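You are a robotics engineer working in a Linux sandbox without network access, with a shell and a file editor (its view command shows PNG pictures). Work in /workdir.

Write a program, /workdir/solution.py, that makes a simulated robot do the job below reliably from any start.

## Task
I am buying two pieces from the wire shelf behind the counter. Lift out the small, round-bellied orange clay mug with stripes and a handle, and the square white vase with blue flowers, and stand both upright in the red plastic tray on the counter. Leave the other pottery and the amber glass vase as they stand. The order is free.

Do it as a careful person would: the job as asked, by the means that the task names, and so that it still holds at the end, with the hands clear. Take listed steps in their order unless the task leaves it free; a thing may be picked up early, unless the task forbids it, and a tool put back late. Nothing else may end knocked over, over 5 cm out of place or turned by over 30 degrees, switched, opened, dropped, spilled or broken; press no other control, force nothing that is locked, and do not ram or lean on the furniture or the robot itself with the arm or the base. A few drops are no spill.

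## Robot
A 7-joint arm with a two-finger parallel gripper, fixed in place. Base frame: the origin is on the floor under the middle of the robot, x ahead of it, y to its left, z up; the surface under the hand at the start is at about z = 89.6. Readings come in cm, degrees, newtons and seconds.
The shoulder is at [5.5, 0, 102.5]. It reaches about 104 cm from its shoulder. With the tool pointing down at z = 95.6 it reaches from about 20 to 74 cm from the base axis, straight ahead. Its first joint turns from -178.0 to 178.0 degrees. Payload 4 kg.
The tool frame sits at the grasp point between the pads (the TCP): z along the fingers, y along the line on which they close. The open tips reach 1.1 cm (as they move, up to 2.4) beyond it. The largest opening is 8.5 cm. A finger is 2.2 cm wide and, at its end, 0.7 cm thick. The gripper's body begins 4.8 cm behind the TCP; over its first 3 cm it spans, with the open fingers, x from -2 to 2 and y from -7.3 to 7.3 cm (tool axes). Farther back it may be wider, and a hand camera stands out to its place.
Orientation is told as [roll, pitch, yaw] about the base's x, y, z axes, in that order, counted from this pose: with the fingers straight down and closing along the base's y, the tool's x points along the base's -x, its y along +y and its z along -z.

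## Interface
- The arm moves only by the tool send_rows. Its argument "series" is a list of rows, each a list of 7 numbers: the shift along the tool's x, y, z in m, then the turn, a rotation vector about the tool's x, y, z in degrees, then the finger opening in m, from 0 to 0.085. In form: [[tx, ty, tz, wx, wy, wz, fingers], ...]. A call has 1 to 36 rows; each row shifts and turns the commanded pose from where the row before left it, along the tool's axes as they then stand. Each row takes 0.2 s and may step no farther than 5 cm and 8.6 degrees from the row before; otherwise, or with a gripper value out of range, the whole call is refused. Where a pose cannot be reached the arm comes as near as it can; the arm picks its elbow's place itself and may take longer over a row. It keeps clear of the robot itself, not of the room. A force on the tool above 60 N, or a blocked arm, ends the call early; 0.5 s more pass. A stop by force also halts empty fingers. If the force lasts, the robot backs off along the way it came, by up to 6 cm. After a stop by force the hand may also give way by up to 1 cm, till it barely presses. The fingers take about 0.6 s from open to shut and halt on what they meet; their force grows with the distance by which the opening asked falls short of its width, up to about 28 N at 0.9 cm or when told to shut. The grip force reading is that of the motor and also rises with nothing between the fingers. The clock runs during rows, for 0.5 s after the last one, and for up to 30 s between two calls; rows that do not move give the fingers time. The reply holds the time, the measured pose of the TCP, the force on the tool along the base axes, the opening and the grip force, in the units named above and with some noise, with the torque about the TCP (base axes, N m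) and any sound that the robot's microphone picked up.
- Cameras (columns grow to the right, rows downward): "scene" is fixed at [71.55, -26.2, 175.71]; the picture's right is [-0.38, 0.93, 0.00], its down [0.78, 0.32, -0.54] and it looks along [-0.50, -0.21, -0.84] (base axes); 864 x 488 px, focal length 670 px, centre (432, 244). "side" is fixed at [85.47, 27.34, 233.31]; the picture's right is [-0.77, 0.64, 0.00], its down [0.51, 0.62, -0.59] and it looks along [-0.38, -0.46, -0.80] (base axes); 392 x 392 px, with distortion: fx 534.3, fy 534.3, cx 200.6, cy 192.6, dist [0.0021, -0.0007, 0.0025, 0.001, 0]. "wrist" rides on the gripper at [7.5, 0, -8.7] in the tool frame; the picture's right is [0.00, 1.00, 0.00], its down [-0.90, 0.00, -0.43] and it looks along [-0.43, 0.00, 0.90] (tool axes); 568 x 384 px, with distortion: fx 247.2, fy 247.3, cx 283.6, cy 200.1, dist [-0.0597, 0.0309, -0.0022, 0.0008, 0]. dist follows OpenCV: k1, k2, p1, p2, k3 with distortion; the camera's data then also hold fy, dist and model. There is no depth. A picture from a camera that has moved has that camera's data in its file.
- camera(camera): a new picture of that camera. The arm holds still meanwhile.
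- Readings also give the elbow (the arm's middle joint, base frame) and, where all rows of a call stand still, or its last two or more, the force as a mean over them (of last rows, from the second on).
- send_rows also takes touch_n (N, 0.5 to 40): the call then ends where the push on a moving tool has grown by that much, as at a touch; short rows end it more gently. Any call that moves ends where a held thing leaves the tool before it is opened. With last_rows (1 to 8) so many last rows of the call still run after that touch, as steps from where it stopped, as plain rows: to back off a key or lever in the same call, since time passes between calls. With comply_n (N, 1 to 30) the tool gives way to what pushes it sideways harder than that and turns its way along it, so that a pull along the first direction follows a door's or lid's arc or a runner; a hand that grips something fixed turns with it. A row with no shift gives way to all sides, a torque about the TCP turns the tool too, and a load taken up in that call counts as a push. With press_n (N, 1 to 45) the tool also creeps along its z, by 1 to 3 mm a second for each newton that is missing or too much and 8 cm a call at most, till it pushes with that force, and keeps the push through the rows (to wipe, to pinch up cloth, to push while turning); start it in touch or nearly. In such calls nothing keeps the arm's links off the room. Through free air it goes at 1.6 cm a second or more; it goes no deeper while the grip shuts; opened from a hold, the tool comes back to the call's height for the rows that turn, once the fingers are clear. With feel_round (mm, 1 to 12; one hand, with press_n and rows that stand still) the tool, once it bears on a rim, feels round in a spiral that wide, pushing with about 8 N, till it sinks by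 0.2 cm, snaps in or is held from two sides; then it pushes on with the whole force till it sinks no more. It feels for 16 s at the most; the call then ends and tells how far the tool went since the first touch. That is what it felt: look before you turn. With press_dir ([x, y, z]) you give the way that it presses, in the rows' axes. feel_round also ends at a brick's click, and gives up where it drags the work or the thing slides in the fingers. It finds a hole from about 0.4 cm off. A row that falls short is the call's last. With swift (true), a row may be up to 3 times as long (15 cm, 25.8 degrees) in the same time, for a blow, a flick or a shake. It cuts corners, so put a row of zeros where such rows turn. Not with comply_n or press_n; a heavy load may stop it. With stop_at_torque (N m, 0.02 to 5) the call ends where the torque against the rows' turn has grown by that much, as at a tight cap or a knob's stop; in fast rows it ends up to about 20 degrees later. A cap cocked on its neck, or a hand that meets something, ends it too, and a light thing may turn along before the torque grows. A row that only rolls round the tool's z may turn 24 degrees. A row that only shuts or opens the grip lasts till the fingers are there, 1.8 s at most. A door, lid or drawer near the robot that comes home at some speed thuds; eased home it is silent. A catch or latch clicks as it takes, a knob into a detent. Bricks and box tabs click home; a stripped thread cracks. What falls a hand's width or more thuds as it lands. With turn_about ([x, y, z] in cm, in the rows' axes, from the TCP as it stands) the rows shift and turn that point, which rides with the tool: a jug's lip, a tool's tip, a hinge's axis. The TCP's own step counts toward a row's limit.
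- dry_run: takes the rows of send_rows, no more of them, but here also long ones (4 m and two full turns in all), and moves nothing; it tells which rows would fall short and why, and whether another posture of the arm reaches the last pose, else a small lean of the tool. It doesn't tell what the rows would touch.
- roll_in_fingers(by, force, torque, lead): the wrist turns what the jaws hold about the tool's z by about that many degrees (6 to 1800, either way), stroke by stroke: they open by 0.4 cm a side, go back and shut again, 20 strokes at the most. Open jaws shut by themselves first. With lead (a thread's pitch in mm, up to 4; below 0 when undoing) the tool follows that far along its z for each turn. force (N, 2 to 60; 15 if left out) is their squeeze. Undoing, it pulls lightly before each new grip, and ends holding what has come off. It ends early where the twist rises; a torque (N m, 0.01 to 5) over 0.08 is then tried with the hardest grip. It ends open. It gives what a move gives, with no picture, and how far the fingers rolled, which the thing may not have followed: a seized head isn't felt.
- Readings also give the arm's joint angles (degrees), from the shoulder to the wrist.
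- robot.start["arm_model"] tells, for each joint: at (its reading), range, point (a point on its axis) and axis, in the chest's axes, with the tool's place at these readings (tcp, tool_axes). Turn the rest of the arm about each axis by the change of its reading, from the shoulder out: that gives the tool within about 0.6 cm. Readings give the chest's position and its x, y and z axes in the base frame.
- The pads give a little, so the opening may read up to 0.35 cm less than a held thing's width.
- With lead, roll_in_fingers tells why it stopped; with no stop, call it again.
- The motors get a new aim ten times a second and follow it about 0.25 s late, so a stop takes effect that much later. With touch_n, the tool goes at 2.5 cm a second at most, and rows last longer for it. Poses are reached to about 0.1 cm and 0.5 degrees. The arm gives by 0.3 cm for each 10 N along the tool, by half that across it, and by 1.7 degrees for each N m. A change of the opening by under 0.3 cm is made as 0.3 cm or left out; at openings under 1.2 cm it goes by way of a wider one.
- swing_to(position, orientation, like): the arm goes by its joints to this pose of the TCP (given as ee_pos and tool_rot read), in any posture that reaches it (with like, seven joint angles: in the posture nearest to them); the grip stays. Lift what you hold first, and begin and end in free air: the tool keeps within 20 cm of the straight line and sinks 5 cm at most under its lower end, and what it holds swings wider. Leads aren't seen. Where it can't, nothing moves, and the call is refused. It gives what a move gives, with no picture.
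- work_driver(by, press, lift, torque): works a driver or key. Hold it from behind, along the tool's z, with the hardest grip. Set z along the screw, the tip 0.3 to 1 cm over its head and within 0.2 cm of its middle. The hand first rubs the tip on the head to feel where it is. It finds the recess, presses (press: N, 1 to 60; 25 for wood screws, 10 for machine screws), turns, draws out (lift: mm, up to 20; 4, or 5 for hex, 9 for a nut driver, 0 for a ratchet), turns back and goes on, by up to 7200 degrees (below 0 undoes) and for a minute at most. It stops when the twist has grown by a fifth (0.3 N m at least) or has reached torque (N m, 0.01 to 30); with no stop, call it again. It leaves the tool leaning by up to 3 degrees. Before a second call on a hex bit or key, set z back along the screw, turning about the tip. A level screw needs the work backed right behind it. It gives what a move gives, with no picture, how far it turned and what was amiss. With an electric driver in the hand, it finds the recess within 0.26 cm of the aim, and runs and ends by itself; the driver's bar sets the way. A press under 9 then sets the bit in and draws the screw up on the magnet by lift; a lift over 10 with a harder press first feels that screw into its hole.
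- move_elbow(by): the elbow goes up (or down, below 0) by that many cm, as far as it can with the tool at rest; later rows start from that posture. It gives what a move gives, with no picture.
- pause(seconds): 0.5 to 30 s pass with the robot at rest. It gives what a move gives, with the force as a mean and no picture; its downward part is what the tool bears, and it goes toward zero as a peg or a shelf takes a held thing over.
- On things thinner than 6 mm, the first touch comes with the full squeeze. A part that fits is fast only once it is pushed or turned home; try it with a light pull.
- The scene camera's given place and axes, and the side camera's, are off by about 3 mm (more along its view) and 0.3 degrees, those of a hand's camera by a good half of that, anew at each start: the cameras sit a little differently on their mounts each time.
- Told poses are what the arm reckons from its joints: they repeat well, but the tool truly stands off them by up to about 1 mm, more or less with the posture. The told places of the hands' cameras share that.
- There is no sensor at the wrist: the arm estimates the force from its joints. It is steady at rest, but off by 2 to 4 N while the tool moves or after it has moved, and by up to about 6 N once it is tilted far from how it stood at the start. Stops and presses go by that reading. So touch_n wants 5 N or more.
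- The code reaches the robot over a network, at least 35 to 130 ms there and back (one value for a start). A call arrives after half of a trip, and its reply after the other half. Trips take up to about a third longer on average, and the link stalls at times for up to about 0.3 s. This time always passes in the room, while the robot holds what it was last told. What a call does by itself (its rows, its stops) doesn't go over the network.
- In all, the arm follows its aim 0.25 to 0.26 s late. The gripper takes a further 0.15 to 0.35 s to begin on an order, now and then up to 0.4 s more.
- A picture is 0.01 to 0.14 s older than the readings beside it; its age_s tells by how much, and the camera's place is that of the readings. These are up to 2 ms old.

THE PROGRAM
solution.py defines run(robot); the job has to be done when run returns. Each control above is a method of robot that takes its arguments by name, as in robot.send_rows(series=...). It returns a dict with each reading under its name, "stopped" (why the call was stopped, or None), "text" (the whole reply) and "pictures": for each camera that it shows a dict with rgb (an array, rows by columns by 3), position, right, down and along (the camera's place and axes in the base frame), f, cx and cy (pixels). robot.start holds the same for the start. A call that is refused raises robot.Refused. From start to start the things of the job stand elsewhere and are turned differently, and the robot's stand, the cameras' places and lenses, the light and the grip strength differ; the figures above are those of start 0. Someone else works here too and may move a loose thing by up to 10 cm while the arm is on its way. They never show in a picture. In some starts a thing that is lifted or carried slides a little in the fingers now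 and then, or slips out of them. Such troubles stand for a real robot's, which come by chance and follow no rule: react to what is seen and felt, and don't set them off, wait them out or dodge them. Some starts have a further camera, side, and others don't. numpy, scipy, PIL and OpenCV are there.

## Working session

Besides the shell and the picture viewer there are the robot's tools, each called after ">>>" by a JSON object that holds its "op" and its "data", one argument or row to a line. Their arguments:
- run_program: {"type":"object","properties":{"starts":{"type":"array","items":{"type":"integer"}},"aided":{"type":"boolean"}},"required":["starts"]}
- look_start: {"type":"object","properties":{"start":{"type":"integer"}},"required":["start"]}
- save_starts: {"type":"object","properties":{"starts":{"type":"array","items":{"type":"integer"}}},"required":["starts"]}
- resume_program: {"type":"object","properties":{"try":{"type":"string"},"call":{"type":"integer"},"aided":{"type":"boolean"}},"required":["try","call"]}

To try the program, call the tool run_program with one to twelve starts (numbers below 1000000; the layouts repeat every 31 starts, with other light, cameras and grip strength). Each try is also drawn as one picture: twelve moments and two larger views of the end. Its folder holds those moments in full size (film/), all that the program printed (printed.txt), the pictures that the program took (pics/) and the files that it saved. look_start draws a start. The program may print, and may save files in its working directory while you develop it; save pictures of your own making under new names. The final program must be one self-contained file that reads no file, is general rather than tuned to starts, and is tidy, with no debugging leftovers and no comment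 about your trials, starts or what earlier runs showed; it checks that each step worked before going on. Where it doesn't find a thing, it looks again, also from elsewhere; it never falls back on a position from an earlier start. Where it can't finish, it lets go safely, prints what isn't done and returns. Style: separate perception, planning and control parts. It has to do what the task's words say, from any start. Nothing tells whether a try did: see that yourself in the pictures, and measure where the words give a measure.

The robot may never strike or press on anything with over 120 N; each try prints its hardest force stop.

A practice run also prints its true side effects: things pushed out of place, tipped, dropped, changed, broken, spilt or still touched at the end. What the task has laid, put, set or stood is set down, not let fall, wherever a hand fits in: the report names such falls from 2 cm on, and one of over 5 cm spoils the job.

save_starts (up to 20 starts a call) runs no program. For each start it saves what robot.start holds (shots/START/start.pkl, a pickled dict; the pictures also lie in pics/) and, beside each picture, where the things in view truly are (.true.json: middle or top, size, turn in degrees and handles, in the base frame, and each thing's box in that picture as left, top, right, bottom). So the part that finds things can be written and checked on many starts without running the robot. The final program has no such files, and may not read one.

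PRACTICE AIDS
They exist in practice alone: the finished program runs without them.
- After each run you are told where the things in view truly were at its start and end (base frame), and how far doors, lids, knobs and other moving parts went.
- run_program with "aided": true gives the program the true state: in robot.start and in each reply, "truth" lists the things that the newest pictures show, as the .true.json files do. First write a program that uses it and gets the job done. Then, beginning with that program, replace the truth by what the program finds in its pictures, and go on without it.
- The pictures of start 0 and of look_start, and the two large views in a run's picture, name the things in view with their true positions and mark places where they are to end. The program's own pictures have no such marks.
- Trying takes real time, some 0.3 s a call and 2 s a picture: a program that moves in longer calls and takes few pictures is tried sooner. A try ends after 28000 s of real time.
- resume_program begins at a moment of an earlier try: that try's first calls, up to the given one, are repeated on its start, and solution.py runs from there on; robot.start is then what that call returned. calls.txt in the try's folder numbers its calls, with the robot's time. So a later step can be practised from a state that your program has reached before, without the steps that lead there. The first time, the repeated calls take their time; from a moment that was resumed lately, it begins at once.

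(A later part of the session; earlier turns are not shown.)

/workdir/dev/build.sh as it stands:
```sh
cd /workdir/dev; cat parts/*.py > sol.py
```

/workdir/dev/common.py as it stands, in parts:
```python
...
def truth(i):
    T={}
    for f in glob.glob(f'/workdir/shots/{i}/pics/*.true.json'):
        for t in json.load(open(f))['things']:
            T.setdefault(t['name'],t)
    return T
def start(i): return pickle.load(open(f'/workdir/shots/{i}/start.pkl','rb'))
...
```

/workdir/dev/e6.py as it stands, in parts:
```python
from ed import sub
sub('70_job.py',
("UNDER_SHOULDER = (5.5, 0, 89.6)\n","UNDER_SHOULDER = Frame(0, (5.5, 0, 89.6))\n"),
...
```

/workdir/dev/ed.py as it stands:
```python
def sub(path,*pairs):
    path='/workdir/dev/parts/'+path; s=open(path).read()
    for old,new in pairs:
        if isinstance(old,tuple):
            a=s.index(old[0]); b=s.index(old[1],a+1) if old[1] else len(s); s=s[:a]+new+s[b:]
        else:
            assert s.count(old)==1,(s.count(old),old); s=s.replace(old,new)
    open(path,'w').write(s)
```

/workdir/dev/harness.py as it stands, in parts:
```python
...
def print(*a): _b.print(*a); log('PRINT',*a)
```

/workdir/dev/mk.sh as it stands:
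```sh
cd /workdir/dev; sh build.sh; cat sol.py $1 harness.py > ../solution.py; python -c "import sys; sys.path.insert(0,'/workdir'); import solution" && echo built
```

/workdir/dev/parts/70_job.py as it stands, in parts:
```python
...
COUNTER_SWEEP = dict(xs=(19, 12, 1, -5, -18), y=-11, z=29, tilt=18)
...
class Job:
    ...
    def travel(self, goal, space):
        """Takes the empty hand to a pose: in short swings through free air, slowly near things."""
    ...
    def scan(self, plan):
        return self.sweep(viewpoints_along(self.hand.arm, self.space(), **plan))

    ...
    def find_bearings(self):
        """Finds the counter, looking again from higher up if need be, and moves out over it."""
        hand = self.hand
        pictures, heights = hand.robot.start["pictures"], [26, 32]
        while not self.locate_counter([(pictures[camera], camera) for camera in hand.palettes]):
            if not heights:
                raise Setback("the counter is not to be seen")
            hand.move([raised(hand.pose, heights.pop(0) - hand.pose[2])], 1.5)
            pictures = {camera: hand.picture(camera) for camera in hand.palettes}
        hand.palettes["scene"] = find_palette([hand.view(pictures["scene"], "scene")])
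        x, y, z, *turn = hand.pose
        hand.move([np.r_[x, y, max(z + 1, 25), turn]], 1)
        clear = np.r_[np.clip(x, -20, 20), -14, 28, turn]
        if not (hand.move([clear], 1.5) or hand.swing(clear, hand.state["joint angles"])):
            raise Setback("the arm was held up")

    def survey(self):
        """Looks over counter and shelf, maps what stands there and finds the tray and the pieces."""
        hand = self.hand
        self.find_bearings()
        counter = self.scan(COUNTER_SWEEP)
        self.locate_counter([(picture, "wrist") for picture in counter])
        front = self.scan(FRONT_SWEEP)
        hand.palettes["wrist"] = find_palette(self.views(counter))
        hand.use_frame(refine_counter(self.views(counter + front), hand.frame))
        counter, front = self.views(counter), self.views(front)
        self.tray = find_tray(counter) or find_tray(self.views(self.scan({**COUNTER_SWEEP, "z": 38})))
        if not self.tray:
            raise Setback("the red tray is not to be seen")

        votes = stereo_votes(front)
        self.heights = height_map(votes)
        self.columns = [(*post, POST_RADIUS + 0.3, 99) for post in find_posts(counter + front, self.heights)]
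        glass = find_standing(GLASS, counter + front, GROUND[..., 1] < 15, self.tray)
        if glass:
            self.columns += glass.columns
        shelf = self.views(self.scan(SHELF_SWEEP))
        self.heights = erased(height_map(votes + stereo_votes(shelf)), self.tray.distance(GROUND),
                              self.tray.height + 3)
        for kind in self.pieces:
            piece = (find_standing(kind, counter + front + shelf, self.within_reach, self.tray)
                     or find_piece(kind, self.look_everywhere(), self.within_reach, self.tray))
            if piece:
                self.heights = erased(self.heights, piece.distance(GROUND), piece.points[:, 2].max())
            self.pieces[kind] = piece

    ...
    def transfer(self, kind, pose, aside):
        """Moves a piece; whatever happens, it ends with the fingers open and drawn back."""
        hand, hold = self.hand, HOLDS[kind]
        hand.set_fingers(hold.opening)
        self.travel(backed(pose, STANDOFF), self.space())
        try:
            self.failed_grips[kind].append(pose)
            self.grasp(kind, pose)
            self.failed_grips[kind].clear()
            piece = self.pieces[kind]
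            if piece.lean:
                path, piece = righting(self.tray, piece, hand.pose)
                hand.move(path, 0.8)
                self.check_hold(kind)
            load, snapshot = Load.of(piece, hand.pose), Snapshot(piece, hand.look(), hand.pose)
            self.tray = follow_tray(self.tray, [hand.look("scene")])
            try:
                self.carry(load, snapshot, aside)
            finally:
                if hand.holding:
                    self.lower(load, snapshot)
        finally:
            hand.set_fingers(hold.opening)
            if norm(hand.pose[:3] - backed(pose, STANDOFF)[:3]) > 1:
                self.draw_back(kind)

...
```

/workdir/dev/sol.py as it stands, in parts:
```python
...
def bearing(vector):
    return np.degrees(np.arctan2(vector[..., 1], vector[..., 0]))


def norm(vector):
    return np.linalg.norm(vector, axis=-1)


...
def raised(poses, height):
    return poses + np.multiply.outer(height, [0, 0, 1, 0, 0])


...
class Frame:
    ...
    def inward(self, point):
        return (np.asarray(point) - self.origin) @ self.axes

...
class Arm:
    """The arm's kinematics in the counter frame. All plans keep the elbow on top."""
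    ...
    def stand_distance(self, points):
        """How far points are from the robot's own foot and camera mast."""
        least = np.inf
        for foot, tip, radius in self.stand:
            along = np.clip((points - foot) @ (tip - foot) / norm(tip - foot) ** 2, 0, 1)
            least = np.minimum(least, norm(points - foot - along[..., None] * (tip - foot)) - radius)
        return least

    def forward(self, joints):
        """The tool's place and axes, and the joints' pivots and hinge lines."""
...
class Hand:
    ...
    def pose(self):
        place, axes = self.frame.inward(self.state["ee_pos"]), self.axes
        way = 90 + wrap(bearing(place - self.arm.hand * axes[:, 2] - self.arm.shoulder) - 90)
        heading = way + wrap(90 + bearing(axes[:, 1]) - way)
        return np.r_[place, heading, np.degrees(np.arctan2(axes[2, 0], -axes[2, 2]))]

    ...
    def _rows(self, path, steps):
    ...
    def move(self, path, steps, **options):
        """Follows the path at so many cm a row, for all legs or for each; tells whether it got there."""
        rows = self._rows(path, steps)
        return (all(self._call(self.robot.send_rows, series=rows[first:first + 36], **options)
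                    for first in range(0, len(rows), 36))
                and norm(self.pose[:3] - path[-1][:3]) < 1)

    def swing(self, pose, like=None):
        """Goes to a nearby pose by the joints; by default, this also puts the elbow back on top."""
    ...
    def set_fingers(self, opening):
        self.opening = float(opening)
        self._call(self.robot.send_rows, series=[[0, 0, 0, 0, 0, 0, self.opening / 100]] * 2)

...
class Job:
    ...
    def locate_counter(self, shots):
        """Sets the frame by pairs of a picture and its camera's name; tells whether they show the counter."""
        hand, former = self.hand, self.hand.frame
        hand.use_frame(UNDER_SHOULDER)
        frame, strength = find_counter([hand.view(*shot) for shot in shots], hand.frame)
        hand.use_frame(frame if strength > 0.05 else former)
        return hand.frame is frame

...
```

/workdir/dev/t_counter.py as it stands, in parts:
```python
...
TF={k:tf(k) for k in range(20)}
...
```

View /workdir/runs/029_start388/film.png

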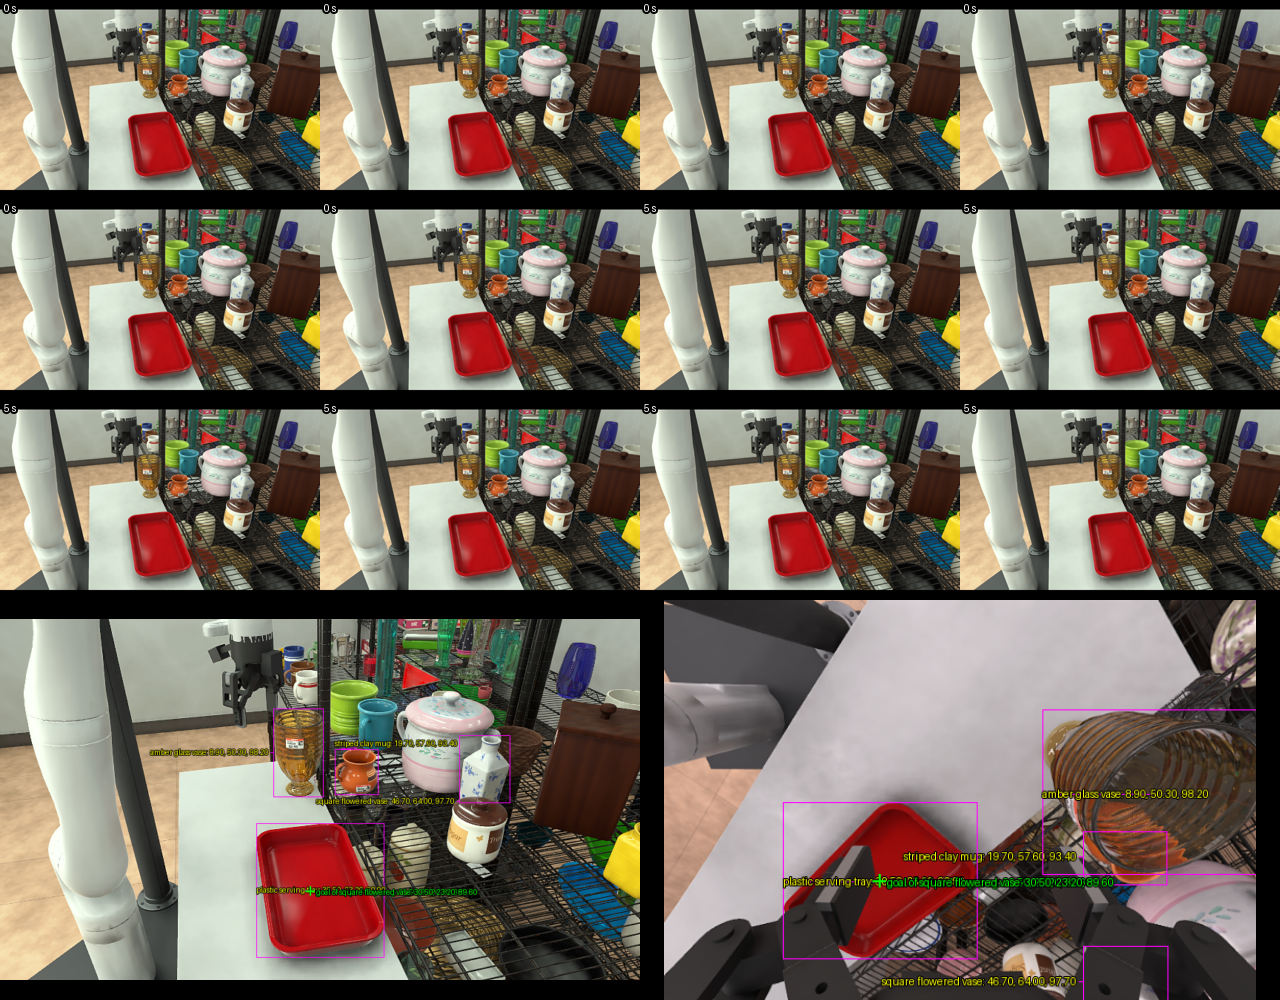

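```bash
cd /workdir/dev && cat > t_st.py <<'EOF'
from t_counter import *
rows=[]
for i in ids:
    s=start(i); F=TF[i%31]; arm=Arm(s,F); q=np.array(s['joint angles']); p=F.inward(s['ee_pos'])
    _,_,piv,_=arm.forward(q); fore=np.linspace(piv[3],piv[5],12); up=np.linspace(piv[1],piv[3],8)[3:]
    T={}
    for j in ids:
        if j%31==i%31: T.update(truth(j))
    g=F.inward(T['amber glass vase']['centre'])
    rows.append([i,*p,bearing(p-arm.shoulder),norm((p-arm.shoulder)[:2]),*q[[0,2]],arm.stand_distance(fore).min(),arm.stand_distance(up).min(),bearing(g-arm.shoulder),norm((g-arm.shoulder)[:2]),norm((g-p)[:2])])
R=np.array(rows); np.set_printoptions(suppress=True,linewidth=170,precision=1)
print('id x y z bear rad q1 q3 dfore dup gbear grad gdist')
print(R[np.argsort(R[:,8])[:12]]); print(R[np.argsort(R[:,12])[:6]]); B=R[R[:,4]>R[:,10]-5]; print(len(B)); print(B[np.argsort(B[:,3])[:10]]); print(R.min(0));print(R.max(0))
EOF
python t_st.py
```

```text
id x y z bear rad q1 q3 dfore dup gbear grad gdist
[[387.  -29.5 -19.3  28.5 141.8  38.1  99.4   1.   -0.2   7.2 131.9  50.7  14.7]
 [ 78.  -28.4 -18.8  29.4 139.5  37.8  89.4  -8.7   0.6   8.1 129.7  50.4  14.6]
 [418.  -30.2 -20.   24.9 143.2  38.2  99.   -1.3   1.2   7.3 131.9  50.7  15.2]
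 [ 44.  -27.9 -16.9  25.8 138.8  37.7  96.6   2.6   1.5   7.7 125.2  45.   12.2]
 [416.  -27.4 -16.6  26.4 137.8  37.5  96.    3.1   1.6   7.7 125.2  45.   11.8]
 [320.  -36.8 -30.6  27.3 158.4  40.   74.5 -72.3   1.8  11.3 130.7  53.6  26. ]
 [  9.  -25.9 -21.2  24.9 134.3  37.6  95.9   2.2   1.8   7.8 124.6  52.8  17. ]
 [ 14.  -23.4 -16.2  27.4 129.8  37.1  93.7   4.9   2.4   8.  125.9  49.   12.3]
 [ 10.  -33.6 -25.8  22.9 150.2  39.2  73.8 -48.    2.5  10.2 130.7  53.6  21.2]
 [  1.  -26.4 -19.   23.2 135.3  37.7  93.9  -1.4   2.6   7.9 127.2  50.8  14.5]
 [347.  -27.7 -17.7  27.4 139.   37.1  94.8   6.2   2.7   8.  132.2  50.1  14. ]
 [258.  -33.  -25.1  20.6 148.8  39.   80.3 -35.4   3.4   9.  130.7  53.6  20.5]]
[[ 99.  -30.  -10.5  20.4 134.   43.7  85.6   1.2   7.    8.2 132.3  50.1   6.5]
 [323.  -25.2 -14.9  20.5 133.5  37.1  89.   -0.4   5.1   8.4 125.2  45.    9.9]
 [  2.  -19.3 -12.8  26.6 122.8  36.3  84.4   3.2   5.4   9.  124.2  46.5  10.3]
 [ 33.  -18.  -12.2  29.  120.5  36.1  82.8   4.2   5.9   9.  124.2  46.5  10.8]
 [ 42.  -19.4 -12.7  26.1 123.1  36.1  81.8   2.1   6.5   9.3 124.9  46.9  10.8]
 [325.  -33.  -16.   20.6 141.1  42.8  96.1  -2.6   4.    6.6 131.9  50.7  10.9]]
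39
[[ 99.  -30.  -10.5  20.4 134.   43.7  85.6   1.2   7.    8.2 132.3  50.1   6.5]
 [ 71.  -22.7 -19.3  20.5 128.7  37.   88.   -0.6   5.2   8.6 124.6  52.8  16.2]
 [321.  -19.3 -12.8  20.5 123.   36.   78.7  -1.3   8.2   9.5 124.9  46.9  10.9]
 [323.  -25.2 -14.9  20.5 133.5  37.1  89.   -0.4   5.1   8.4 125.2  45.    9.9]
 [325.  -33.  -16.   20.6 141.1  42.8  96.1  -2.6   4.    6.6 131.9  50.7  10.9]
 [388.  -21.9 -14.4  20.6 127.6  36.5  84.1  -0.3   6.9   8.9 129.7  50.4  13.9]
 [328.  -25.  -19.   20.6 132.6  37.4  91.6  -1.1   4.9   8.1 128.8  53.8  16.7]
 [326.  -32.5 -22.9  20.6 148.   38.8  83.4 -27.2   3.6   8.6 129.7  50.4  18.3]
 [329.  -26.1 -17.2  20.6 129.   41.5  44.6  -0.3  14.3  12.6 117.6  50.5  12.8]
 [258.  -33.  -25.1  20.6 148.8  39.   80.3 -35.4   3.4   9.  130.7  53.6  20.5]]
[   0.   -37.5  -38.8   20.4   25.7   31.6 -122.7  -78.8   -0.2    6.6  117.6   45.     6.5]
[422.   29.2  -2.2  32.7 165.7  43.9 127.3  79.5  32.2  12.7 136.3  63.3  61.5]
```

```bash
cd /workdir/dev && grep -h "robot's body" ../runs/0[12]*/log.txt | sed 's/mug\[.*//; s/F \[.*q \[/q [/; s/stopped in.*//' | cut -c1-150 | head -20; grep -l "robot's body" ../runs/0[12]*/log.txt | tr '\n' ' '; cat > exp_blk.py <<'EOF'
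def run(robot):
    job=Job(robot); hand=job.hand; P=robot.start['pictures']
    job.locate_counter([(P[c],c) for c in hand.palettes])
    def probe():
        p=hand.pose; print('at',p.round(1),hand.state['joint angles'],hand.state['elbow'])
        for d in ([0,0,5,0,0],[0,0,10,0,0],[0,0,-2,0,0],[8,0,0,0,0],[-5,0,0,0,0],[0,-5,0,0,0],[0,4,0,0,0],[10,0,7,0,0],[0,0,0,-20,0],[0,0,7,-30,0]):
            r=robot.dry_run(series=hand._rows([p+d],1)); print(d,r['text'][:130].replace('\n',' '))
    probe()
    hand.move([raised(hand.pose,4.5)],1); print(hand.state['text'][:400])
    probe()
    hand.move([hand.pose+[0,0,0,-20,0]],1); print(hand.pose.round(1),hand.state['stopped'])
    hand.move([hand.pose+[6,0,0,0,0]],1); print(hand.pose.round(1),hand.state['stopped'])
EOF
sh mk.sh exp_blk.py
```

```text
1 find_bearings/move/<genexpr>/_call t 1.3 [-36.3,-29.3,20.5,220.9,0.0] q [74,21,-61,82,18,88,46] 
1 find_bearings/move/<genexpr>/_call t 1.4 [-36.3,-29.3,20.5,220.9,0.0] q [74,21,-61,82,18,88,46] 
1 find_bearings/move/<genexpr>/_call t 3.0 [-22.2,-13.9,23.5,223.5,0.0] q [73,8,-14,83,2,90,94] 
2 find_bearings/move/<genexpr>/_call t 3.9 [-22.1,-14.0,23.6,223.5,0.0] q [73,7,-14,83,2,90,94] 
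4 swing/move/<genexpr>/_call t 4.8 [-22.1,-14.0,23.6,223.5,0.0] q [72,7,-14,83,2,90,94] 
../runs/015_start41/log.txt ../runs/018_start41/log.txt ../runs/029_start388/log.txt built
```

>>> {"op": "run_program", "data": {
  "starts": [388],
  "aided": true
}}

```text
start 388: the program ran to its end; ended at 9 s after 23 calls; force stops 0; side effects: none; picture: runs/030_start388/film.png
truly, at the start (base frame, cm): striped clay mug middle [19.7, 57.6, 93.4], turned -125.0 degrees; red tray top [30.5, 23.2, 89.6], turned -46.0 degrees; square flowered vase middle [46.7, 64.0, 97.7], turned -27.0 degrees; amber glass vase middle [8.9, 50.3, 98.2], turned -43.0 degrees; plastic serving tray middle [30.5, 23.2, 90.9], turned -46.0 degrees; small apple canister lid middle [24.8, 54.9, 74.5], turned -43.0 degrees; sugar bowl lid middle [50.2, 49.5, 99.2], turned -43.0 degrees; tureen lid middle [34.4, 73.5, 107.8], turned 2.0 degrees
truly, at the end (base frame, cm): striped clay mug middle [19.7, 57.6, 93.4], turned -125.0 degrees; red tray top [30.5, 23.2, 89.6], turned -46.0 degrees; square flowered vase middle [46.7, 64.0, 97.7], turned -27.0 degrees; amber glass vase middle [8.9, 50.3, 98.2], turned -43.0 degrees; plastic serving tray middle [30.5, 23.2, 90.9], turned -46.0 degrees; sugar bowl lid middle [50.2, 49.5, 99.2], turned -43.0 degrees; sugar bowl middle [50.2, 49.5, 93.7], turned -43.0 degrees
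at [-22.2 -13.9  20.2 223.5   0. ] [84.1, 7.3, -0.3, 89.2, 0.0, 83.6, 95.6] [7.1, 5.2, 144.23]
[0, 0, 5, 0, 0] every row is in reach
[0, 0, 10, 0, 0] every row is in reach
[0, 0, -2, 0, 0] every row is in reach
[8, 0, 0, 0, 0] every row is in reach
[-5, 0, 0, 0, 0] every row is in reach
[0, -5, 0, 0, 0] every row is in reach
[0, 4, 0, 0, 0] every row is in reach
[10, 0, 7, 0, 0] every row is in reach
[0, 0, 0, -20, 0] every row is in reach
[0, 0, 7, -30, 0] every row is in reach
time: 3.9
ee_pos: [9.46, 36.34, 112.6]
tool_rot: [0.0, 0.0, 0.0]
ft_force: [-0.9, 0.6, 0.8]
moment: [-0.06, -0.13, 0.14]
gripper_width: 8.51
grasp_force: 0.1
joint angles: [73.5, 7.4, -12.7, 84.0, 1.6, 88.8, 93.8]
elbow: [7.97, 4.9, 144.2]
joints allow a turn about the tool's z of: [30.0, -80.0]
chest position: [0.01, 0.02, 102.48]
chest axes: [[1.0, 0.0, 0.0], [0.0, 1.0, 0.0], [0.0, 0.0, 1.0]]
st
at [-22.1 -14.   23.  223.5   0. ] [73.5, 7.4, -12.7, 84.0, 1.6, 88.8, 93.8] [7.97, 4.9, 144.2]
[0, 0, 5, 0, 0] every row is in reach
[0, 0, 10, 0, 0] every row is in reach
[0, 0, -2, 0, 0] every row is in reach
[8, 0, 0, 0, 0] every row is in reach
[-5, 0, 0, 0, 0] every row is in reach
[0, -5, 0, 0, 0] every row is in reach
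[0, 4, 0, 0, 0] every row is in reach
[10, 0, 7, 0, 0] every row is in reach
[0, 0, 0, -20, 0] every row is in reach
[0, 0, 7, -30, 0] every row is in reach
[-22.2 -14.   23.  203.5   0. ] None
[-1.610e+01 -1.400e+01  2.300e+01  2.036e+02  1.000e-01] None
```

```bash
cd /workdir/dev && cat > e7.py <<'EOF'
from ed import sub
sub('70_job.py',
("looking again from higher up if need be, and moves out over it.","looking again from higher up if need be."),
(("        x, y, z, *turn = hand.pose\n","    def survey(self):"),
'''
    def move_out(self):
        """Brings the hand up over the middle of the counter; the robot's own mast may bar any one way."""
        hand = self.hand
        clear = np.r_[np.clip(hand.pose[0], -10, 10), -14, 28, hand.pose[3:]]
        for way in ([0, 0, 0.6, 0, 0], [0.5, 0, 0, 0, 0], [1, 1, 0, 0, 0]):
            hand.move([hand.pose + way * (clear - hand.pose)], 1)
        if not hand.move([clear], 1):
            hand.swing(clear, hand.state["joint angles"])

'''),
("        self.find_bearings()\n","        self.find_bearings()\n        self.move_out()\n"),
("""            self.failed_grips[kind].append(pose)
            self.grasp""","""            self.grasp"""),
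("""        hand.set_fingers(hold.opening)
        self.travel(backed""","""        self.failed_grips[kind].append(pose)
        hand.set_fingers(hold.opening)
        self.travel(backed"""))
EOF
python e7.py; cat > exp_out.py <<'EOF'
def run(robot):
    job=Job(robot); job.find_bearings(); job.move_out(); print(job.hand.pose.round(0),len(job.scan({**COUNTER_SWEEP,'xs':(-5,-18)})))
EOF
sh mk.sh exp_out.py
```

```text
built
```

>>> {"op": "run_program", "data": {
  "starts": [388,41,320,99,258,326,325,321],
  "aided": true
}}

```text
start 388: the program ran to its end; ended at 17 s after 7 calls; force stops 0; side effects: none; picture: runs/031_start388/film.png
truly, at the start (base frame, cm): striped clay mug middle [19.7, 57.6, 93.4], turned -125.0 degrees; red tray top [30.5, 23.2, 89.6], turned -46.0 degrees; square flowered vase middle [46.7, 64.0, 97.7], turned -27.0 degrees; amber glass vase middle [8.9, 50.3, 98.2], turned -43.0 degrees; plastic serving tray middle [30.5, 23.2, 90.9], turned -46.0 degrees; small apple canister lid middle [24.8, 54.9, 74.5], turned -43.0 degrees; sugar bowl lid middle [50.2, 49.5, 99.2], turned -43.0 degrees; tureen lid middle [34.4, 73.5, 107.8], turned 2.0 degrees
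truly, at the end (base frame, cm): striped clay mug middle [19.7, 57.6, 93.4], turned -125.0 degrees; red tray top [30.5, 23.2, 89.6], turned -46.0 degrees; square flowered vase middle [46.7, 64.0, 97.7], turned -27.0 degrees; plastic serving tray middle [30.5, 23.2, 90.9], turned -46.0 degrees; amber glass vase middle [8.9, 50.3, 98.2], turned -43.0 degrees; sugar bowl lid middle [50.2, 49.5, 99.2], turned -43.0 degrees; sugar bowl middle [50.2, 49.5, 93.7], turned -43.0 degrees
[-10. -14.  28. 223.   0.] 1

start 41: the program ran to its end; ended at 22 s after 7 calls; force stops 0; side effects: none; picture: runs/031_start41/film.png
truly, at the start (base frame, cm): striped clay mug middle [19.8, 62.6, 93.7], turned -50.0 degrees; red tray top [12.4, 26.4, 89.9], turned 134.0 degrees; square flowered vase middle [43.5, 68.8, 98.1], turned -25.0 degrees; amber glass vase middle [6.3, 53.6, 98.6], turned -41.0 degrees; plastic serving tray middle [12.4, 26.4, 91.4], turned 134.0 degrees
truly, at the end (base frame, cm): striped clay mug middle [19.8, 62.6, 93.7], turned -50.0 degrees; red tray top [12.4, 26.4, 89.9], turned 134.0 degrees; square flowered vase middle [43.5, 68.8, 98.1], turned -25.0 degrees; plastic serving tray middle [12.4, 26.4, 91.4], turned 134.0 degrees; amber glass vase middle [6.3, 53.6, 98.6], turned -41.0 degrees; sugar bowl lid middle [47.5, 54.4, 98.9], turned -41.0 degrees; sugar bowl middle [47.5, 54.4, 93.7], turned -41.0 degrees
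[-10. -14.  28. 221.   0.] 1

start 320: the program ran to its end; ended at 21 s after 7 calls; force stops 0; side effects: none; picture: runs/031_start320/film.png
truly, at the start (base frame, cm): striped clay mug middle [19.8, 62.6, 93.7], turned -50.0 degrees; red tray top [12.4, 26.4, 89.9], turned 134.0 degrees; square flowered vase middle [43.5, 68.8, 98.1], turned -25.0 degrees; amber glass vase middle [6.3, 53.6, 98.6], turned -41.0 degrees; plastic serving tray middle [12.4, 26.4, 91.4], turned 134.0 degrees
truly, at the end (base frame, cm): striped clay mug middle [19.8, 62.6, 93.7], turned -50.0 degrees; red tray top [12.4, 26.4, 89.9], turned 134.0 degrees; square flowered vase middle [43.5, 68.8, 98.1], turned -25.0 degrees; plastic serving tray middle [12.4, 26.4, 91.4], turned 134.0 degrees; amber glass vase middle [6.3, 53.6, 98.6], turned -41.0 degrees; sugar bowl lid middle [47.5, 54.4, 98.9], turned -41.0 degrees; sugar bowl middle [47.5, 54.4, 93.7], turned -41.0 degrees
[-10. -14.  28. 222.   0.] 1

start 99: the program ran to its end; ended at 18 s after 8 calls; force stops 0; side effects: none; picture: runs/031_start99/film.png
truly, at the start (base frame, cm): striped clay mug middle [30.9, 48.2, 93.4], turned 143.0 degrees; red tray top [23.4, 14.7, 89.5], turned -72.0 degrees; square flowered vase middle [50.8, 60.0, 97.6], turned -33.0 degrees; amber glass vase middle [11.9, 49.8, 98.0], turned -49.0 degrees; plastic serving tray middle [23.4, 14.7, 90.8], turned -72.0 degrees; tureen lid middle [39.5, 70.6, 106.5], turned -3.0 degrees; large mug middle [18.3, 79.5, 94.9], turned -99.0 degrees; flowered tureen middle [39.6, 70.5, 96.7], turned -4.0 degrees; small apple canister lid middle [28.2, 52.9, 72.9], turned -49.0 degrees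; sugar bowl lid middle [52.9, 45.2, 98.4], turned -49.0 degrees
truly, at the end (base frame, cm): striped clay mug middle [30.9, 48.2, 93.4], turned 143.0 degrees; red tray top [23.4, 14.7, 89.5], turned -72.0 degrees; square flowered vase middle [50.8, 60.0, 97.6], turned -33.0 degrees; plastic serving tray middle [23.4, 14.7, 90.8], turned -72.0 degrees; amber glass vase middle [11.9, 49.8, 98.0], turned -49.0 degrees; sugar bowl lid middle [52.9, 45.2, 98.4], turned -49.0 degrees; sugar bowl middle [52.9, 45.2, 93.3], turned -49.0 degrees
[-10. -14.  28. 230.   0.] 1

start 258: the program ran to its end; ended at 22 s after 7 calls; force stops 0; side effects: none; picture: runs/031_start258/film.png
truly, at the start (base frame, cm): striped clay mug middle [19.8, 62.6, 93.7], turned -50.0 degrees; red tray top [12.4, 26.4, 89.9], turned 134.0 degrees; square flowered vase middle [43.5, 68.8, 98.1], turned -25.0 degrees; amber glass vase middle [6.3, 53.6, 98.6], turned -41.0 degrees; plastic serving tray middle [12.4, 26.4, 91.4], turned 134.0 degrees
truly, at the end (base frame, cm): striped clay mug middle [19.8, 62.6, 93.7], turned -50.0 degrees; red tray top [12.4, 26.4, 89.9], turned 134.0 degrees; square flowered vase middle [43.5, 68.8, 98.1], turned -25.0 degrees; plastic serving tray middle [12.4, 26.4, 91.4], turned 134.0 degrees; amber glass vase middle [6.3, 53.6, 98.6], turned -41.0 degrees; sugar bowl lid middle [47.5, 54.4, 98.9], turned -41.0 degrees; sugar bowl middle [47.5, 54.4, 93.7], turned -41.0 degrees
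[-10. -14.  28. 222.  -0.] 1

start 326: the program ran to its end; ended at 18 s after 7 calls; force stops 0; side effects: none; picture: runs/031_start326/film.png
truly, at the start (base frame, cm): striped clay mug middle [19.7, 57.6, 93.4], turned -125.0 degrees; red tray top [30.5, 23.2, 89.6], turned -46.0 degrees; square flowered vase middle [46.7, 64.0, 97.7], turned -27.0 degrees; amber glass vase middle [8.9, 50.3, 98.2], turned -43.0 degrees; plastic serving tray middle [30.5, 23.2, 90.9], turned -46.0 degrees
truly, at the end (base frame, cm): striped clay mug middle [19.7, 57.6, 93.4], turned -125.0 degrees; red tray top [30.5, 23.2, 89.6], turned -46.0 degrees; square flowered vase middle [46.7, 64.0, 97.7], turned -27.0 degrees; plastic serving tray middle [30.5, 23.2, 90.9], turned -46.0 degrees; amber glass vase middle [8.9, 50.3, 98.2], turned -43.0 degrees; sugar bowl lid middle [50.2, 49.5, 99.2], turned -43.0 degrees; sugar bowl middle [50.2, 49.5, 93.7], turned -43.0 degrees
[-10. -14.  28. 223.  -0.] 1

start 325: the program ran to its end; ended at 17 s after 8 calls; force stops 0; side effects: none; picture: runs/031_start325/film.png
truly, at the start (base frame, cm): striped clay mug middle [14.1, 61.3, 93.6], turned -133.0 degrees; red tray top [25.4, 20.2, 89.8], turned -83.0 degrees; square flowered vase middle [44.5, 65.1, 97.8], turned -27.0 degrees; amber glass vase middle [7.0, 50.7, 98.3], turned -43.0 degrees; plastic serving tray middle [25.4, 20.2, 91.1], turned -83.0 degrees; large mug middle [10.2, 81.0, 95.1], turned -93.0 degrees; small apple canister lid middle [22.8, 55.6, 74.9], turned -43.0 degrees
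truly, at the end (base frame, cm): striped clay mug middle [14.1, 61.3, 93.6], turned -133.0 degrees; red tray top [25.4, 20.2, 89.8], turned -83.0 degrees; square flowered vase middle [44.5, 65.1, 97.8], turned -27.0 degrees; plastic serving tray middle [25.4, 20.2, 91.1], turned -83.0 degrees; amber glass vase middle [7.0, 50.7, 98.3], turned -43.0 degrees; sugar bowl lid middle [48.3, 50.6, 98.9], turned -43.0 degrees; sugar bowl middle [48.3, 50.6, 93.7], turned -43.0 degrees
[-10. -14.  28. 224.  -0.] 1

start 321: the program ran to its end; ended at 15 s after 7 calls; force stops 0; side effects: none; picture: runs/031_start321/film.png
truly, at the start (base frame, cm): striped clay mug middle [26.5, 54.9, 93.9], turned -52.0 degrees; red tray top [39.2, -3.2, 90.0], turned -58.0 degrees; square flowered vase middle [39.2, 39.7, 98.1], turned 63.0 degrees; amber glass vase middle [12.6, 46.4, 98.6], turned -43.0 degrees; tureen lid middle [38.1, 69.6, 106.8], turned 2.0 degrees; small apple canister lid middle [28.5, 51.0, 73.6], turned -43.0 degrees; sugar bowl lid middle [53.9, 45.6, 99.0], turned -43.0 degrees; large mug middle [16.2, 76.6, 95.4], turned -93.0 degrees
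truly, at the end (base frame, cm): striped clay mug middle [26.5, 54.9, 93.9], turned -52.0 degrees; red tray top [39.2, -3.2, 90.0], turned -58.0 degrees; square flowered vase middle [39.2, 39.7, 98.1], turned 63.0 degrees; amber glass vase middle [12.6, 46.4, 98.6], turned -43.0 degrees; sugar bowl lid middle [53.9, 45.6, 99.0], turned -43.0 degrees; sugar bowl middle [53.9, 45.6, 93.8], turned -43.0 degrees; plastic serving tray middle [39.2, -3.2, 91.3], turned -58.0 degrees
[-10. -14.  28. 223.   0.] 1
```

```bash
cd /workdir && python dev/ev.py $(ls runs | tail -1 | cut -c1-3) | cut -c1-200
```

```text
031_start258 <RINT [-10. -14.  28>
031_start320 STOP2 <RINT [-10. -14.  28>
031_start321 <RINT [-10. -14.  28>
031_start325 STOP1 STOP2 STOP3 STOP4 <RINT [-10. -14.  28>
031_start326 STOP1 <RINT [-10. -14.  28>
031_start388 <RINT [-10. -14.  28>
031_start41 STOP1 <RINT [-10. -14.  28>
031_start99 <RINT [-10. -14.  28>
```

```bash
cd /workdir && cat runs/031_start{325,320,326}/log.txt | grep -v " pic \|PRINT" | sed 's/mug\[.*//; s/F \[.*q \[/q [/; s/<genexpr>\/_call//' | cut -c1-190
```

```text
1 move_out/move/ t 1.5 [-33.2,-15.1,20.7,223.9,-0.1] q [96,16,-3,78,1,87,82]   
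2 move_out/move/ t 2.3 [-33.3,-15.1,20.7,223.9,-0.1] q [96,16,-3,77,1,87,82]   
3 move_out/move/ t 3.0 [-33.3,-15.1,20.7,223.9,-0.1] q [96,16,-3,78,1,87,82]   
4 move_out/move/ t 3.8 [-33.3,-15.1,20.7,223.9,-0.1] q [96,16,-3,78,1,87,82]   
5 move_out/swing/_call t 8.5 [-10.0,-14.1,28.0,223.8,-0.2] q [76,-3,9,85,1,97,113]   
6 sweep/travel/swing/_call t 12.0 [-7.5,-12.6,28.5,157.9,9.2] q [57,-5,4,88,-8,93,60]   
7 sweep/travel/swing/_call t 16.4 [-5.0,-11.1,29.0,91.9,18.0] q [58,-13,-1,95,3,81,-11]   
1 move_out/move/ t 1.5 [-37.0,-30.1,27.7,222.0,0.1] q [74,26,-74,68,25,103,39]   
2 move_out/move/ t 3.8 [-32.0,-30.1,27.7,222.0,0.1] q [58,27,-93,76,28,104,35]   
3 move_out/move/ t 10.0 [-9.9,-14.0,27.7,222.0,0.2] q [5,31,-108,81,31,107,74]   
4 move_out/move/ t 10.9 [-10.0,-14.0,28.0,222.0,0.1] q [5,31,-107,80,31,107,74]   
5 sweep/travel/swing/_call t 16.5 [-7.5,-12.5,28.5,156.9,9.2] q [40,-1,-13,84,-8,93,60]   
6 sweep/travel/swing/_call t 20.9 [-5.0,-11.0,29.0,91.9,18.0] q [56,-10,-3,92,2,80,-9]   
1 move_out/move/ t 1.5 [-32.5,-21.4,20.2,223.0,0.0] q [83,12,-27,85,6,84,69]   
2 move_out/move/ t 4.5 [-21.2,-21.3,20.2,222.9,0.1] q [71,-2,-21,98,-1,83,88]   
3 move_out/move/ t 7.9 [-10.0,-14.0,20.2,223.0,0.1] q [58,-2,-8,99,0,83,113]   
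4 move_out/move/ t 10.1 [-10.1,-14.1,28.0,223.0,-0.2] q [58,-2,-9,84,0,98,113]   
5 sweep/travel/swing/_call t 13.7 [-7.5,-12.5,28.5,157.4,9.0] q [48,-5,-5,87,-8,93,60]   
6 sweep/travel/swing/_call t 18.0 [-4.9,-11.0,29.0,92.0,18.0] q [57,-13,-2,94,3,81,-10]   
```

```bash
cd /workdir/dev && cat > e8.py <<'EOF'
from ed import sub
sub('70_job.py',
(("        for way in ([0, 0, 0.6, 0, 0]","    def survey(self):"),
'''        for way in ([0.5, 0, 0, 0, 0], [0, 0, 0.6, 0, 0], [1, 1, 0, 0, 0], [1, 1, 1, 0, 0]):
            if hand.swing(clear, hand.state["joint angles"]):
                return
            hand.move([hand.pose + way * (clear - hand.pose)], 1)

'''))
EOF
python e8.py; cat > exp_out.py <<'EOF'
def run(robot):
    job=Job(robot); job.find_bearings(); job.move_out(); job.scan({**COUNTER_SWEEP,'xs':(-5,-18)})
EOF
sh mk.sh exp_out.py
```

```text
built
```

>>> {"op": "run_program", "data": {
  "starts": [388,41,320,99,326,325,387,418],
  "aided": true
}}

```text
start 388: the program ran to its end; ended at 11 s after 4 calls; force stops 0; side effects: none; picture: runs/032_start388/film.png
truly, at the start (base frame, cm): striped clay mug middle [19.7, 57.6, 93.4], turned -125.0 degrees; red tray top [30.5, 23.2, 89.6], turned -46.0 degrees; square flowered vase middle [46.7, 64.0, 97.7], turned -27.0 degrees; amber glass vase middle [8.9, 50.3, 98.2], turned -43.0 degrees; plastic serving tray middle [30.5, 23.2, 90.9], turned -46.0 degrees; small apple canister lid middle [24.8, 54.9, 74.5], turned -43.0 degrees; sugar bowl lid middle [50.2, 49.5, 99.2], turned -43.0 degrees; tureen lid middle [34.4, 73.5, 107.8], turned 2.0 degrees
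truly, at the end (base frame, cm): striped clay mug middle [19.7, 57.6, 93.4], turned -125.0 degrees; red tray top [30.5, 23.2, 89.6], turned -46.0 degrees; square flowered vase middle [46.7, 64.0, 97.7], turned -27.0 degrees; plastic serving tray middle [30.5, 23.2, 90.9], turned -46.0 degrees; amber glass vase middle [8.9, 50.3, 98.2], turned -43.0 degrees; sugar bowl lid middle [50.2, 49.5, 99.2], turned -43.0 degrees; sugar bowl middle [50.2, 49.5, 93.7], turned -43.0 degrees

start 41: the program ran to its end; ended at 12 s after 4 calls; force stops 0; side effects: none; picture: runs/032_start41/film.png
truly, at the start (base frame, cm): striped clay mug middle [19.8, 62.6, 93.7], turned -50.0 degrees; red tray top [12.4, 26.4, 89.9], turned 134.0 degrees; square flowered vase middle [43.5, 68.8, 98.1], turned -25.0 degrees; amber glass vase middle [6.3, 53.6, 98.6], turned -41.0 degrees; plastic serving tray middle [12.4, 26.4, 91.4], turned 134.0 degrees
truly, at the end (base frame, cm): striped clay mug middle [19.8, 62.6, 93.7], turned -50.0 degrees; red tray top [12.4, 26.4, 89.9], turned 134.0 degrees; square flowered vase middle [43.5, 68.8, 98.1], turned -25.0 degrees; plastic serving tray middle [12.4, 26.4, 91.4], turned 134.0 degrees; amber glass vase middle [6.3, 53.6, 98.6], turned -41.0 degrees; sugar bowl lid middle [47.5, 54.4, 98.9], turned -41.0 degrees; sugar bowl middle [47.5, 54.4, 93.7], turned -41.0 degrees

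start 320: the program ran to its end; ended at 13 s after 4 calls; force stops 0; side effects: none; picture: runs/032_start320/film.png
truly, at the start (base frame, cm): striped clay mug middle [19.8, 62.6, 93.7], turned -50.0 degrees; red tray top [12.4, 26.4, 89.9], turned 134.0 degrees; square flowered vase middle [43.5, 68.8, 98.1], turned -25.0 degrees; amber glass vase middle [6.3, 53.6, 98.6], turned -41.0 degrees; plastic serving tray middle [12.4, 26.4, 91.4], turned 134.0 degrees
truly, at the end (base frame, cm): striped clay mug middle [19.8, 62.6, 93.7], turned -50.0 degrees; red tray top [12.4, 26.4, 89.9], turned 134.0 degrees; square flowered vase middle [43.5, 68.8, 98.1], turned -25.0 degrees; plastic serving tray middle [12.4, 26.4, 91.4], turned 134.0 degrees; amber glass vase middle [6.3, 53.6, 98.6], turned -41.0 degrees; sugar bowl lid middle [47.5, 54.4, 98.9], turned -41.0 degrees; sugar bowl middle [47.5, 54.4, 93.7], turned -41.0 degrees

start 99: the program ran to its end; ended at 12 s after 5 calls; force stops 0; side effects: none; picture: runs/032_start99/film.png
truly, at the start (base frame, cm): striped clay mug middle [30.9, 48.2, 93.4], turned 143.0 degrees; red tray top [23.4, 14.7, 89.5], turned -72.0 degrees; square flowered vase middle [50.8, 60.0, 97.6], turned -33.0 degrees; amber glass vase middle [11.9, 49.8, 98.0], turned -49.0 degrees; plastic serving tray middle [23.4, 14.7, 90.8], turned -72.0 degrees; tureen lid middle [39.5, 70.6, 106.5], turned -3.0 degrees; large mug middle [18.3, 79.5, 94.9], turned -99.0 degrees; flowered tureen middle [39.6, 70.5, 96.7], turned -4.0 degrees; small apple canister lid middle [28.2, 52.9, 72.9], turned -49.0 degrees; sugar bowl lid middle [52.9, 45.2, 98.4], turned -49.0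 degrees
truly, at the end (base frame, cm): striped clay mug middle [30.9, 48.2, 93.4], turned 143.0 degrees; red tray top [23.4, 14.7, 89.5], turned -72.0 degrees; square flowered vase middle [50.8, 60.0, 97.6], turned -33.0 degrees; plastic serving tray middle [23.4, 14.7, 90.8], turned -72.0 degrees; amber glass vase middle [11.9, 49.8, 98.0], turned -49.0 degrees; sugar bowl lid middle [52.9, 45.2, 98.4], turned -49.0 degrees; sugar bowl middle [52.9, 45.2, 93.3], turned -49.0 degrees

start 326: the program ran to its end; ended at 12 s after 4 calls; force stops 0; side effects: none; picture: runs/032_start326/film.png
truly, at the start (base frame, cm): striped clay mug middle [19.7, 57.6, 93.4], turned -125.0 degrees; red tray top [30.5, 23.2, 89.6], turned -46.0 degrees; square flowered vase middle [46.7, 64.0, 97.7], turned -27.0 degrees; amber glass vase middle [8.9, 50.3, 98.2], turned -43.0 degrees; plastic serving tray middle [30.5, 23.2, 90.9], turned -46.0 degrees
truly, at the end (base frame, cm): striped clay mug middle [19.7, 57.6, 93.4], turned -125.0 degrees; red tray top [30.5, 23.2, 89.6], turned -46.0 degrees; square flowered vase middle [46.7, 64.0, 97.7], turned -27.0 degrees; plastic serving tray middle [30.5, 23.2, 90.9], turned -46.0 degrees; amber glass vase middle [8.9, 50.3, 98.2], turned -43.0 degrees; sugar bowl lid middle [50.2, 49.5, 99.2], turned -43.0 degrees; sugar bowl middle [50.2, 49.5, 93.7], turned -43.0 degrees

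start 325: the program ran to its end; ended at 13 s after 4 calls; force stops 0; side effects: none; picture: runs/032_start325/film.png
truly, at the start (base frame, cm): striped clay mug middle [14.1, 61.3, 93.6], turned -133.0 degrees; red tray top [25.4, 20.2, 89.8], turned -83.0 degrees; square flowered vase middle [44.5, 65.1, 97.8], turned -27.0 degrees; amber glass vase middle [7.0, 50.7, 98.3], turned -43.0 degrees; plastic serving tray middle [25.4, 20.2, 91.1], turned -83.0 degrees; large mug middle [10.2, 81.0, 95.1], turned -93.0 degrees; small apple canister lid middle [22.8, 55.6, 74.9], turned -43.0 degrees
truly, at the end (base frame, cm): striped clay mug middle [14.1, 61.3, 93.6], turned -133.0 degrees; red tray top [25.4, 20.2, 89.8], turned -83.0 degrees; square flowered vase middle [44.5, 65.1, 97.8], turned -27.0 degrees; plastic serving tray middle [25.4, 20.2, 91.1], turned -83.0 degrees; amber glass vase middle [7.0, 50.7, 98.3], turned -43.0 degrees; sugar bowl lid middle [48.3, 50.6, 98.9], turned -43.0 degrees; sugar bowl middle [48.3, 50.6, 93.7], turned -43.0 degrees

start 387: the program ran to its end; ended at 11 s after 4 calls; force stops 0; side effects: none; picture: runs/032_start387/film.png
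truly, at the start (base frame, cm): striped clay mug middle [14.1, 61.3, 93.6], turned -133.0 degrees; red tray top [25.4, 20.2, 89.8], turned -83.0 degrees; square flowered vase middle [44.6, 65.0, 97.8], turned -27.0 degrees; amber glass vase middle [7.0, 50.7, 98.3], turned -43.0 degrees; plastic serving tray middle [25.4, 20.2, 91.1], turned -83.0 degrees
truly, at the end (base frame, cm): striped clay mug middle [14.1, 61.3, 93.6], turned -133.0 degrees; red tray top [25.4, 20.2, 89.8], turned -83.0 degrees; square flowered vase middle [44.6, 65.0, 97.8], turned -27.0 degrees; plastic serving tray middle [25.4, 20.2, 91.1], turned -83.0 degrees; amber glass vase middle [7.0, 50.7, 98.3], turned -43.0 degrees; sugar bowl lid middle [48.3, 50.6, 98.9], turned -43.0 degrees; sugar bowl middle [48.3, 50.6, 93.7], turned -43.0 degrees

start 418: the program ran to its end; ended at 11 s after 4 calls; force stops 0; side effects: none; picture: runs/032_start418/film.png
truly, at the start (base frame, cm): striped clay mug middle [14.1, 61.3, 93.6], turned -133.0 degrees; red tray top [25.4, 20.2, 89.8], turned -83.0 degrees; square flowered vase middle [44.6, 65.0, 97.8], turned -27.0 degrees; amber glass vase middle [7.0, 50.7, 98.3], turned -43.0 degrees; plastic serving tray middle [25.4, 20.2, 91.1], turned -83.0 degrees
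truly, at the end (base frame, cm): striped clay mug middle [14.1, 61.3, 93.6], turned -133.0 degrees; red tray top [25.4, 20.2, 89.8], turned -83.0 degrees; square flowered vase middle [44.6, 65.0, 97.8], turned -27.0 degrees; plastic serving tray middle [25.4, 20.2, 91.1], turned -83.0 degrees; amber glass vase middle [7.0, 50.7, 98.3], turned -43.0 degrees; sugar bowl lid middle [48.3, 50.6, 98.9], turned -43.0 degrees; sugar bowl middle [48.3, 50.6, 93.7], turned -43.0 degrees
```

```bash
cd /workdir && for d in runs/$(ls runs | tail -1 | cut -c1-3)*; do echo $d; cat $d/log.txt | grep "move_out\|REF\|swing/move" | sed 's/mug\[.*//; s/F \[.*q \[/q [/; s/<genexpr>\/_call//' | cut -c1-150; done
```

```text
runs/032_start320
1 move_out/swing/_call t 5.1 [-10.0,-14.0,28.0,221.9,0.1] q [21,3,-48,81,2,97,111]   
runs/032_start325
1 move_out/swing/_call t 5.1 [-10.0,-13.9,28.0,223.8,-0.2] q [75,-2,7,85,1,98,113]   
runs/032_start326
1 move_out/swing/_call t 4.0 [-10.0,-14.0,28.0,223.2,0.0] q [73,-2,6,85,0,97,113]   
runs/032_start387
1 move_out/swing/_call t 3.1 [-10.0,-14.0,28.0,222.1,-0.1] q [87,-2,19,84,1,97,112]   
runs/032_start388
1 move_out/swing/_call t 2.5 [-10.0,-14.0,28.0,223.6,-0.2] q [73,-1,6,84,0,97,114]   
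runs/032_start41
1 move_out/swing/_call t 4.7 [-10.0,-14.0,28.0,221.4,0.1] q [22,4,-49,80,3,97,109]   
runs/032_start418
1 move_out/swing/_call t 3.1 [-9.9,-14.0,28.0,221.4,0.0] q [91,-2,22,85,1,97,111]   
runs/032_start99
1 move_out/swing/_call t 2.7 [-9.9,-14.0,28.0,229.8,0.1] q [69,-4,8,86,0,97,119]   
```

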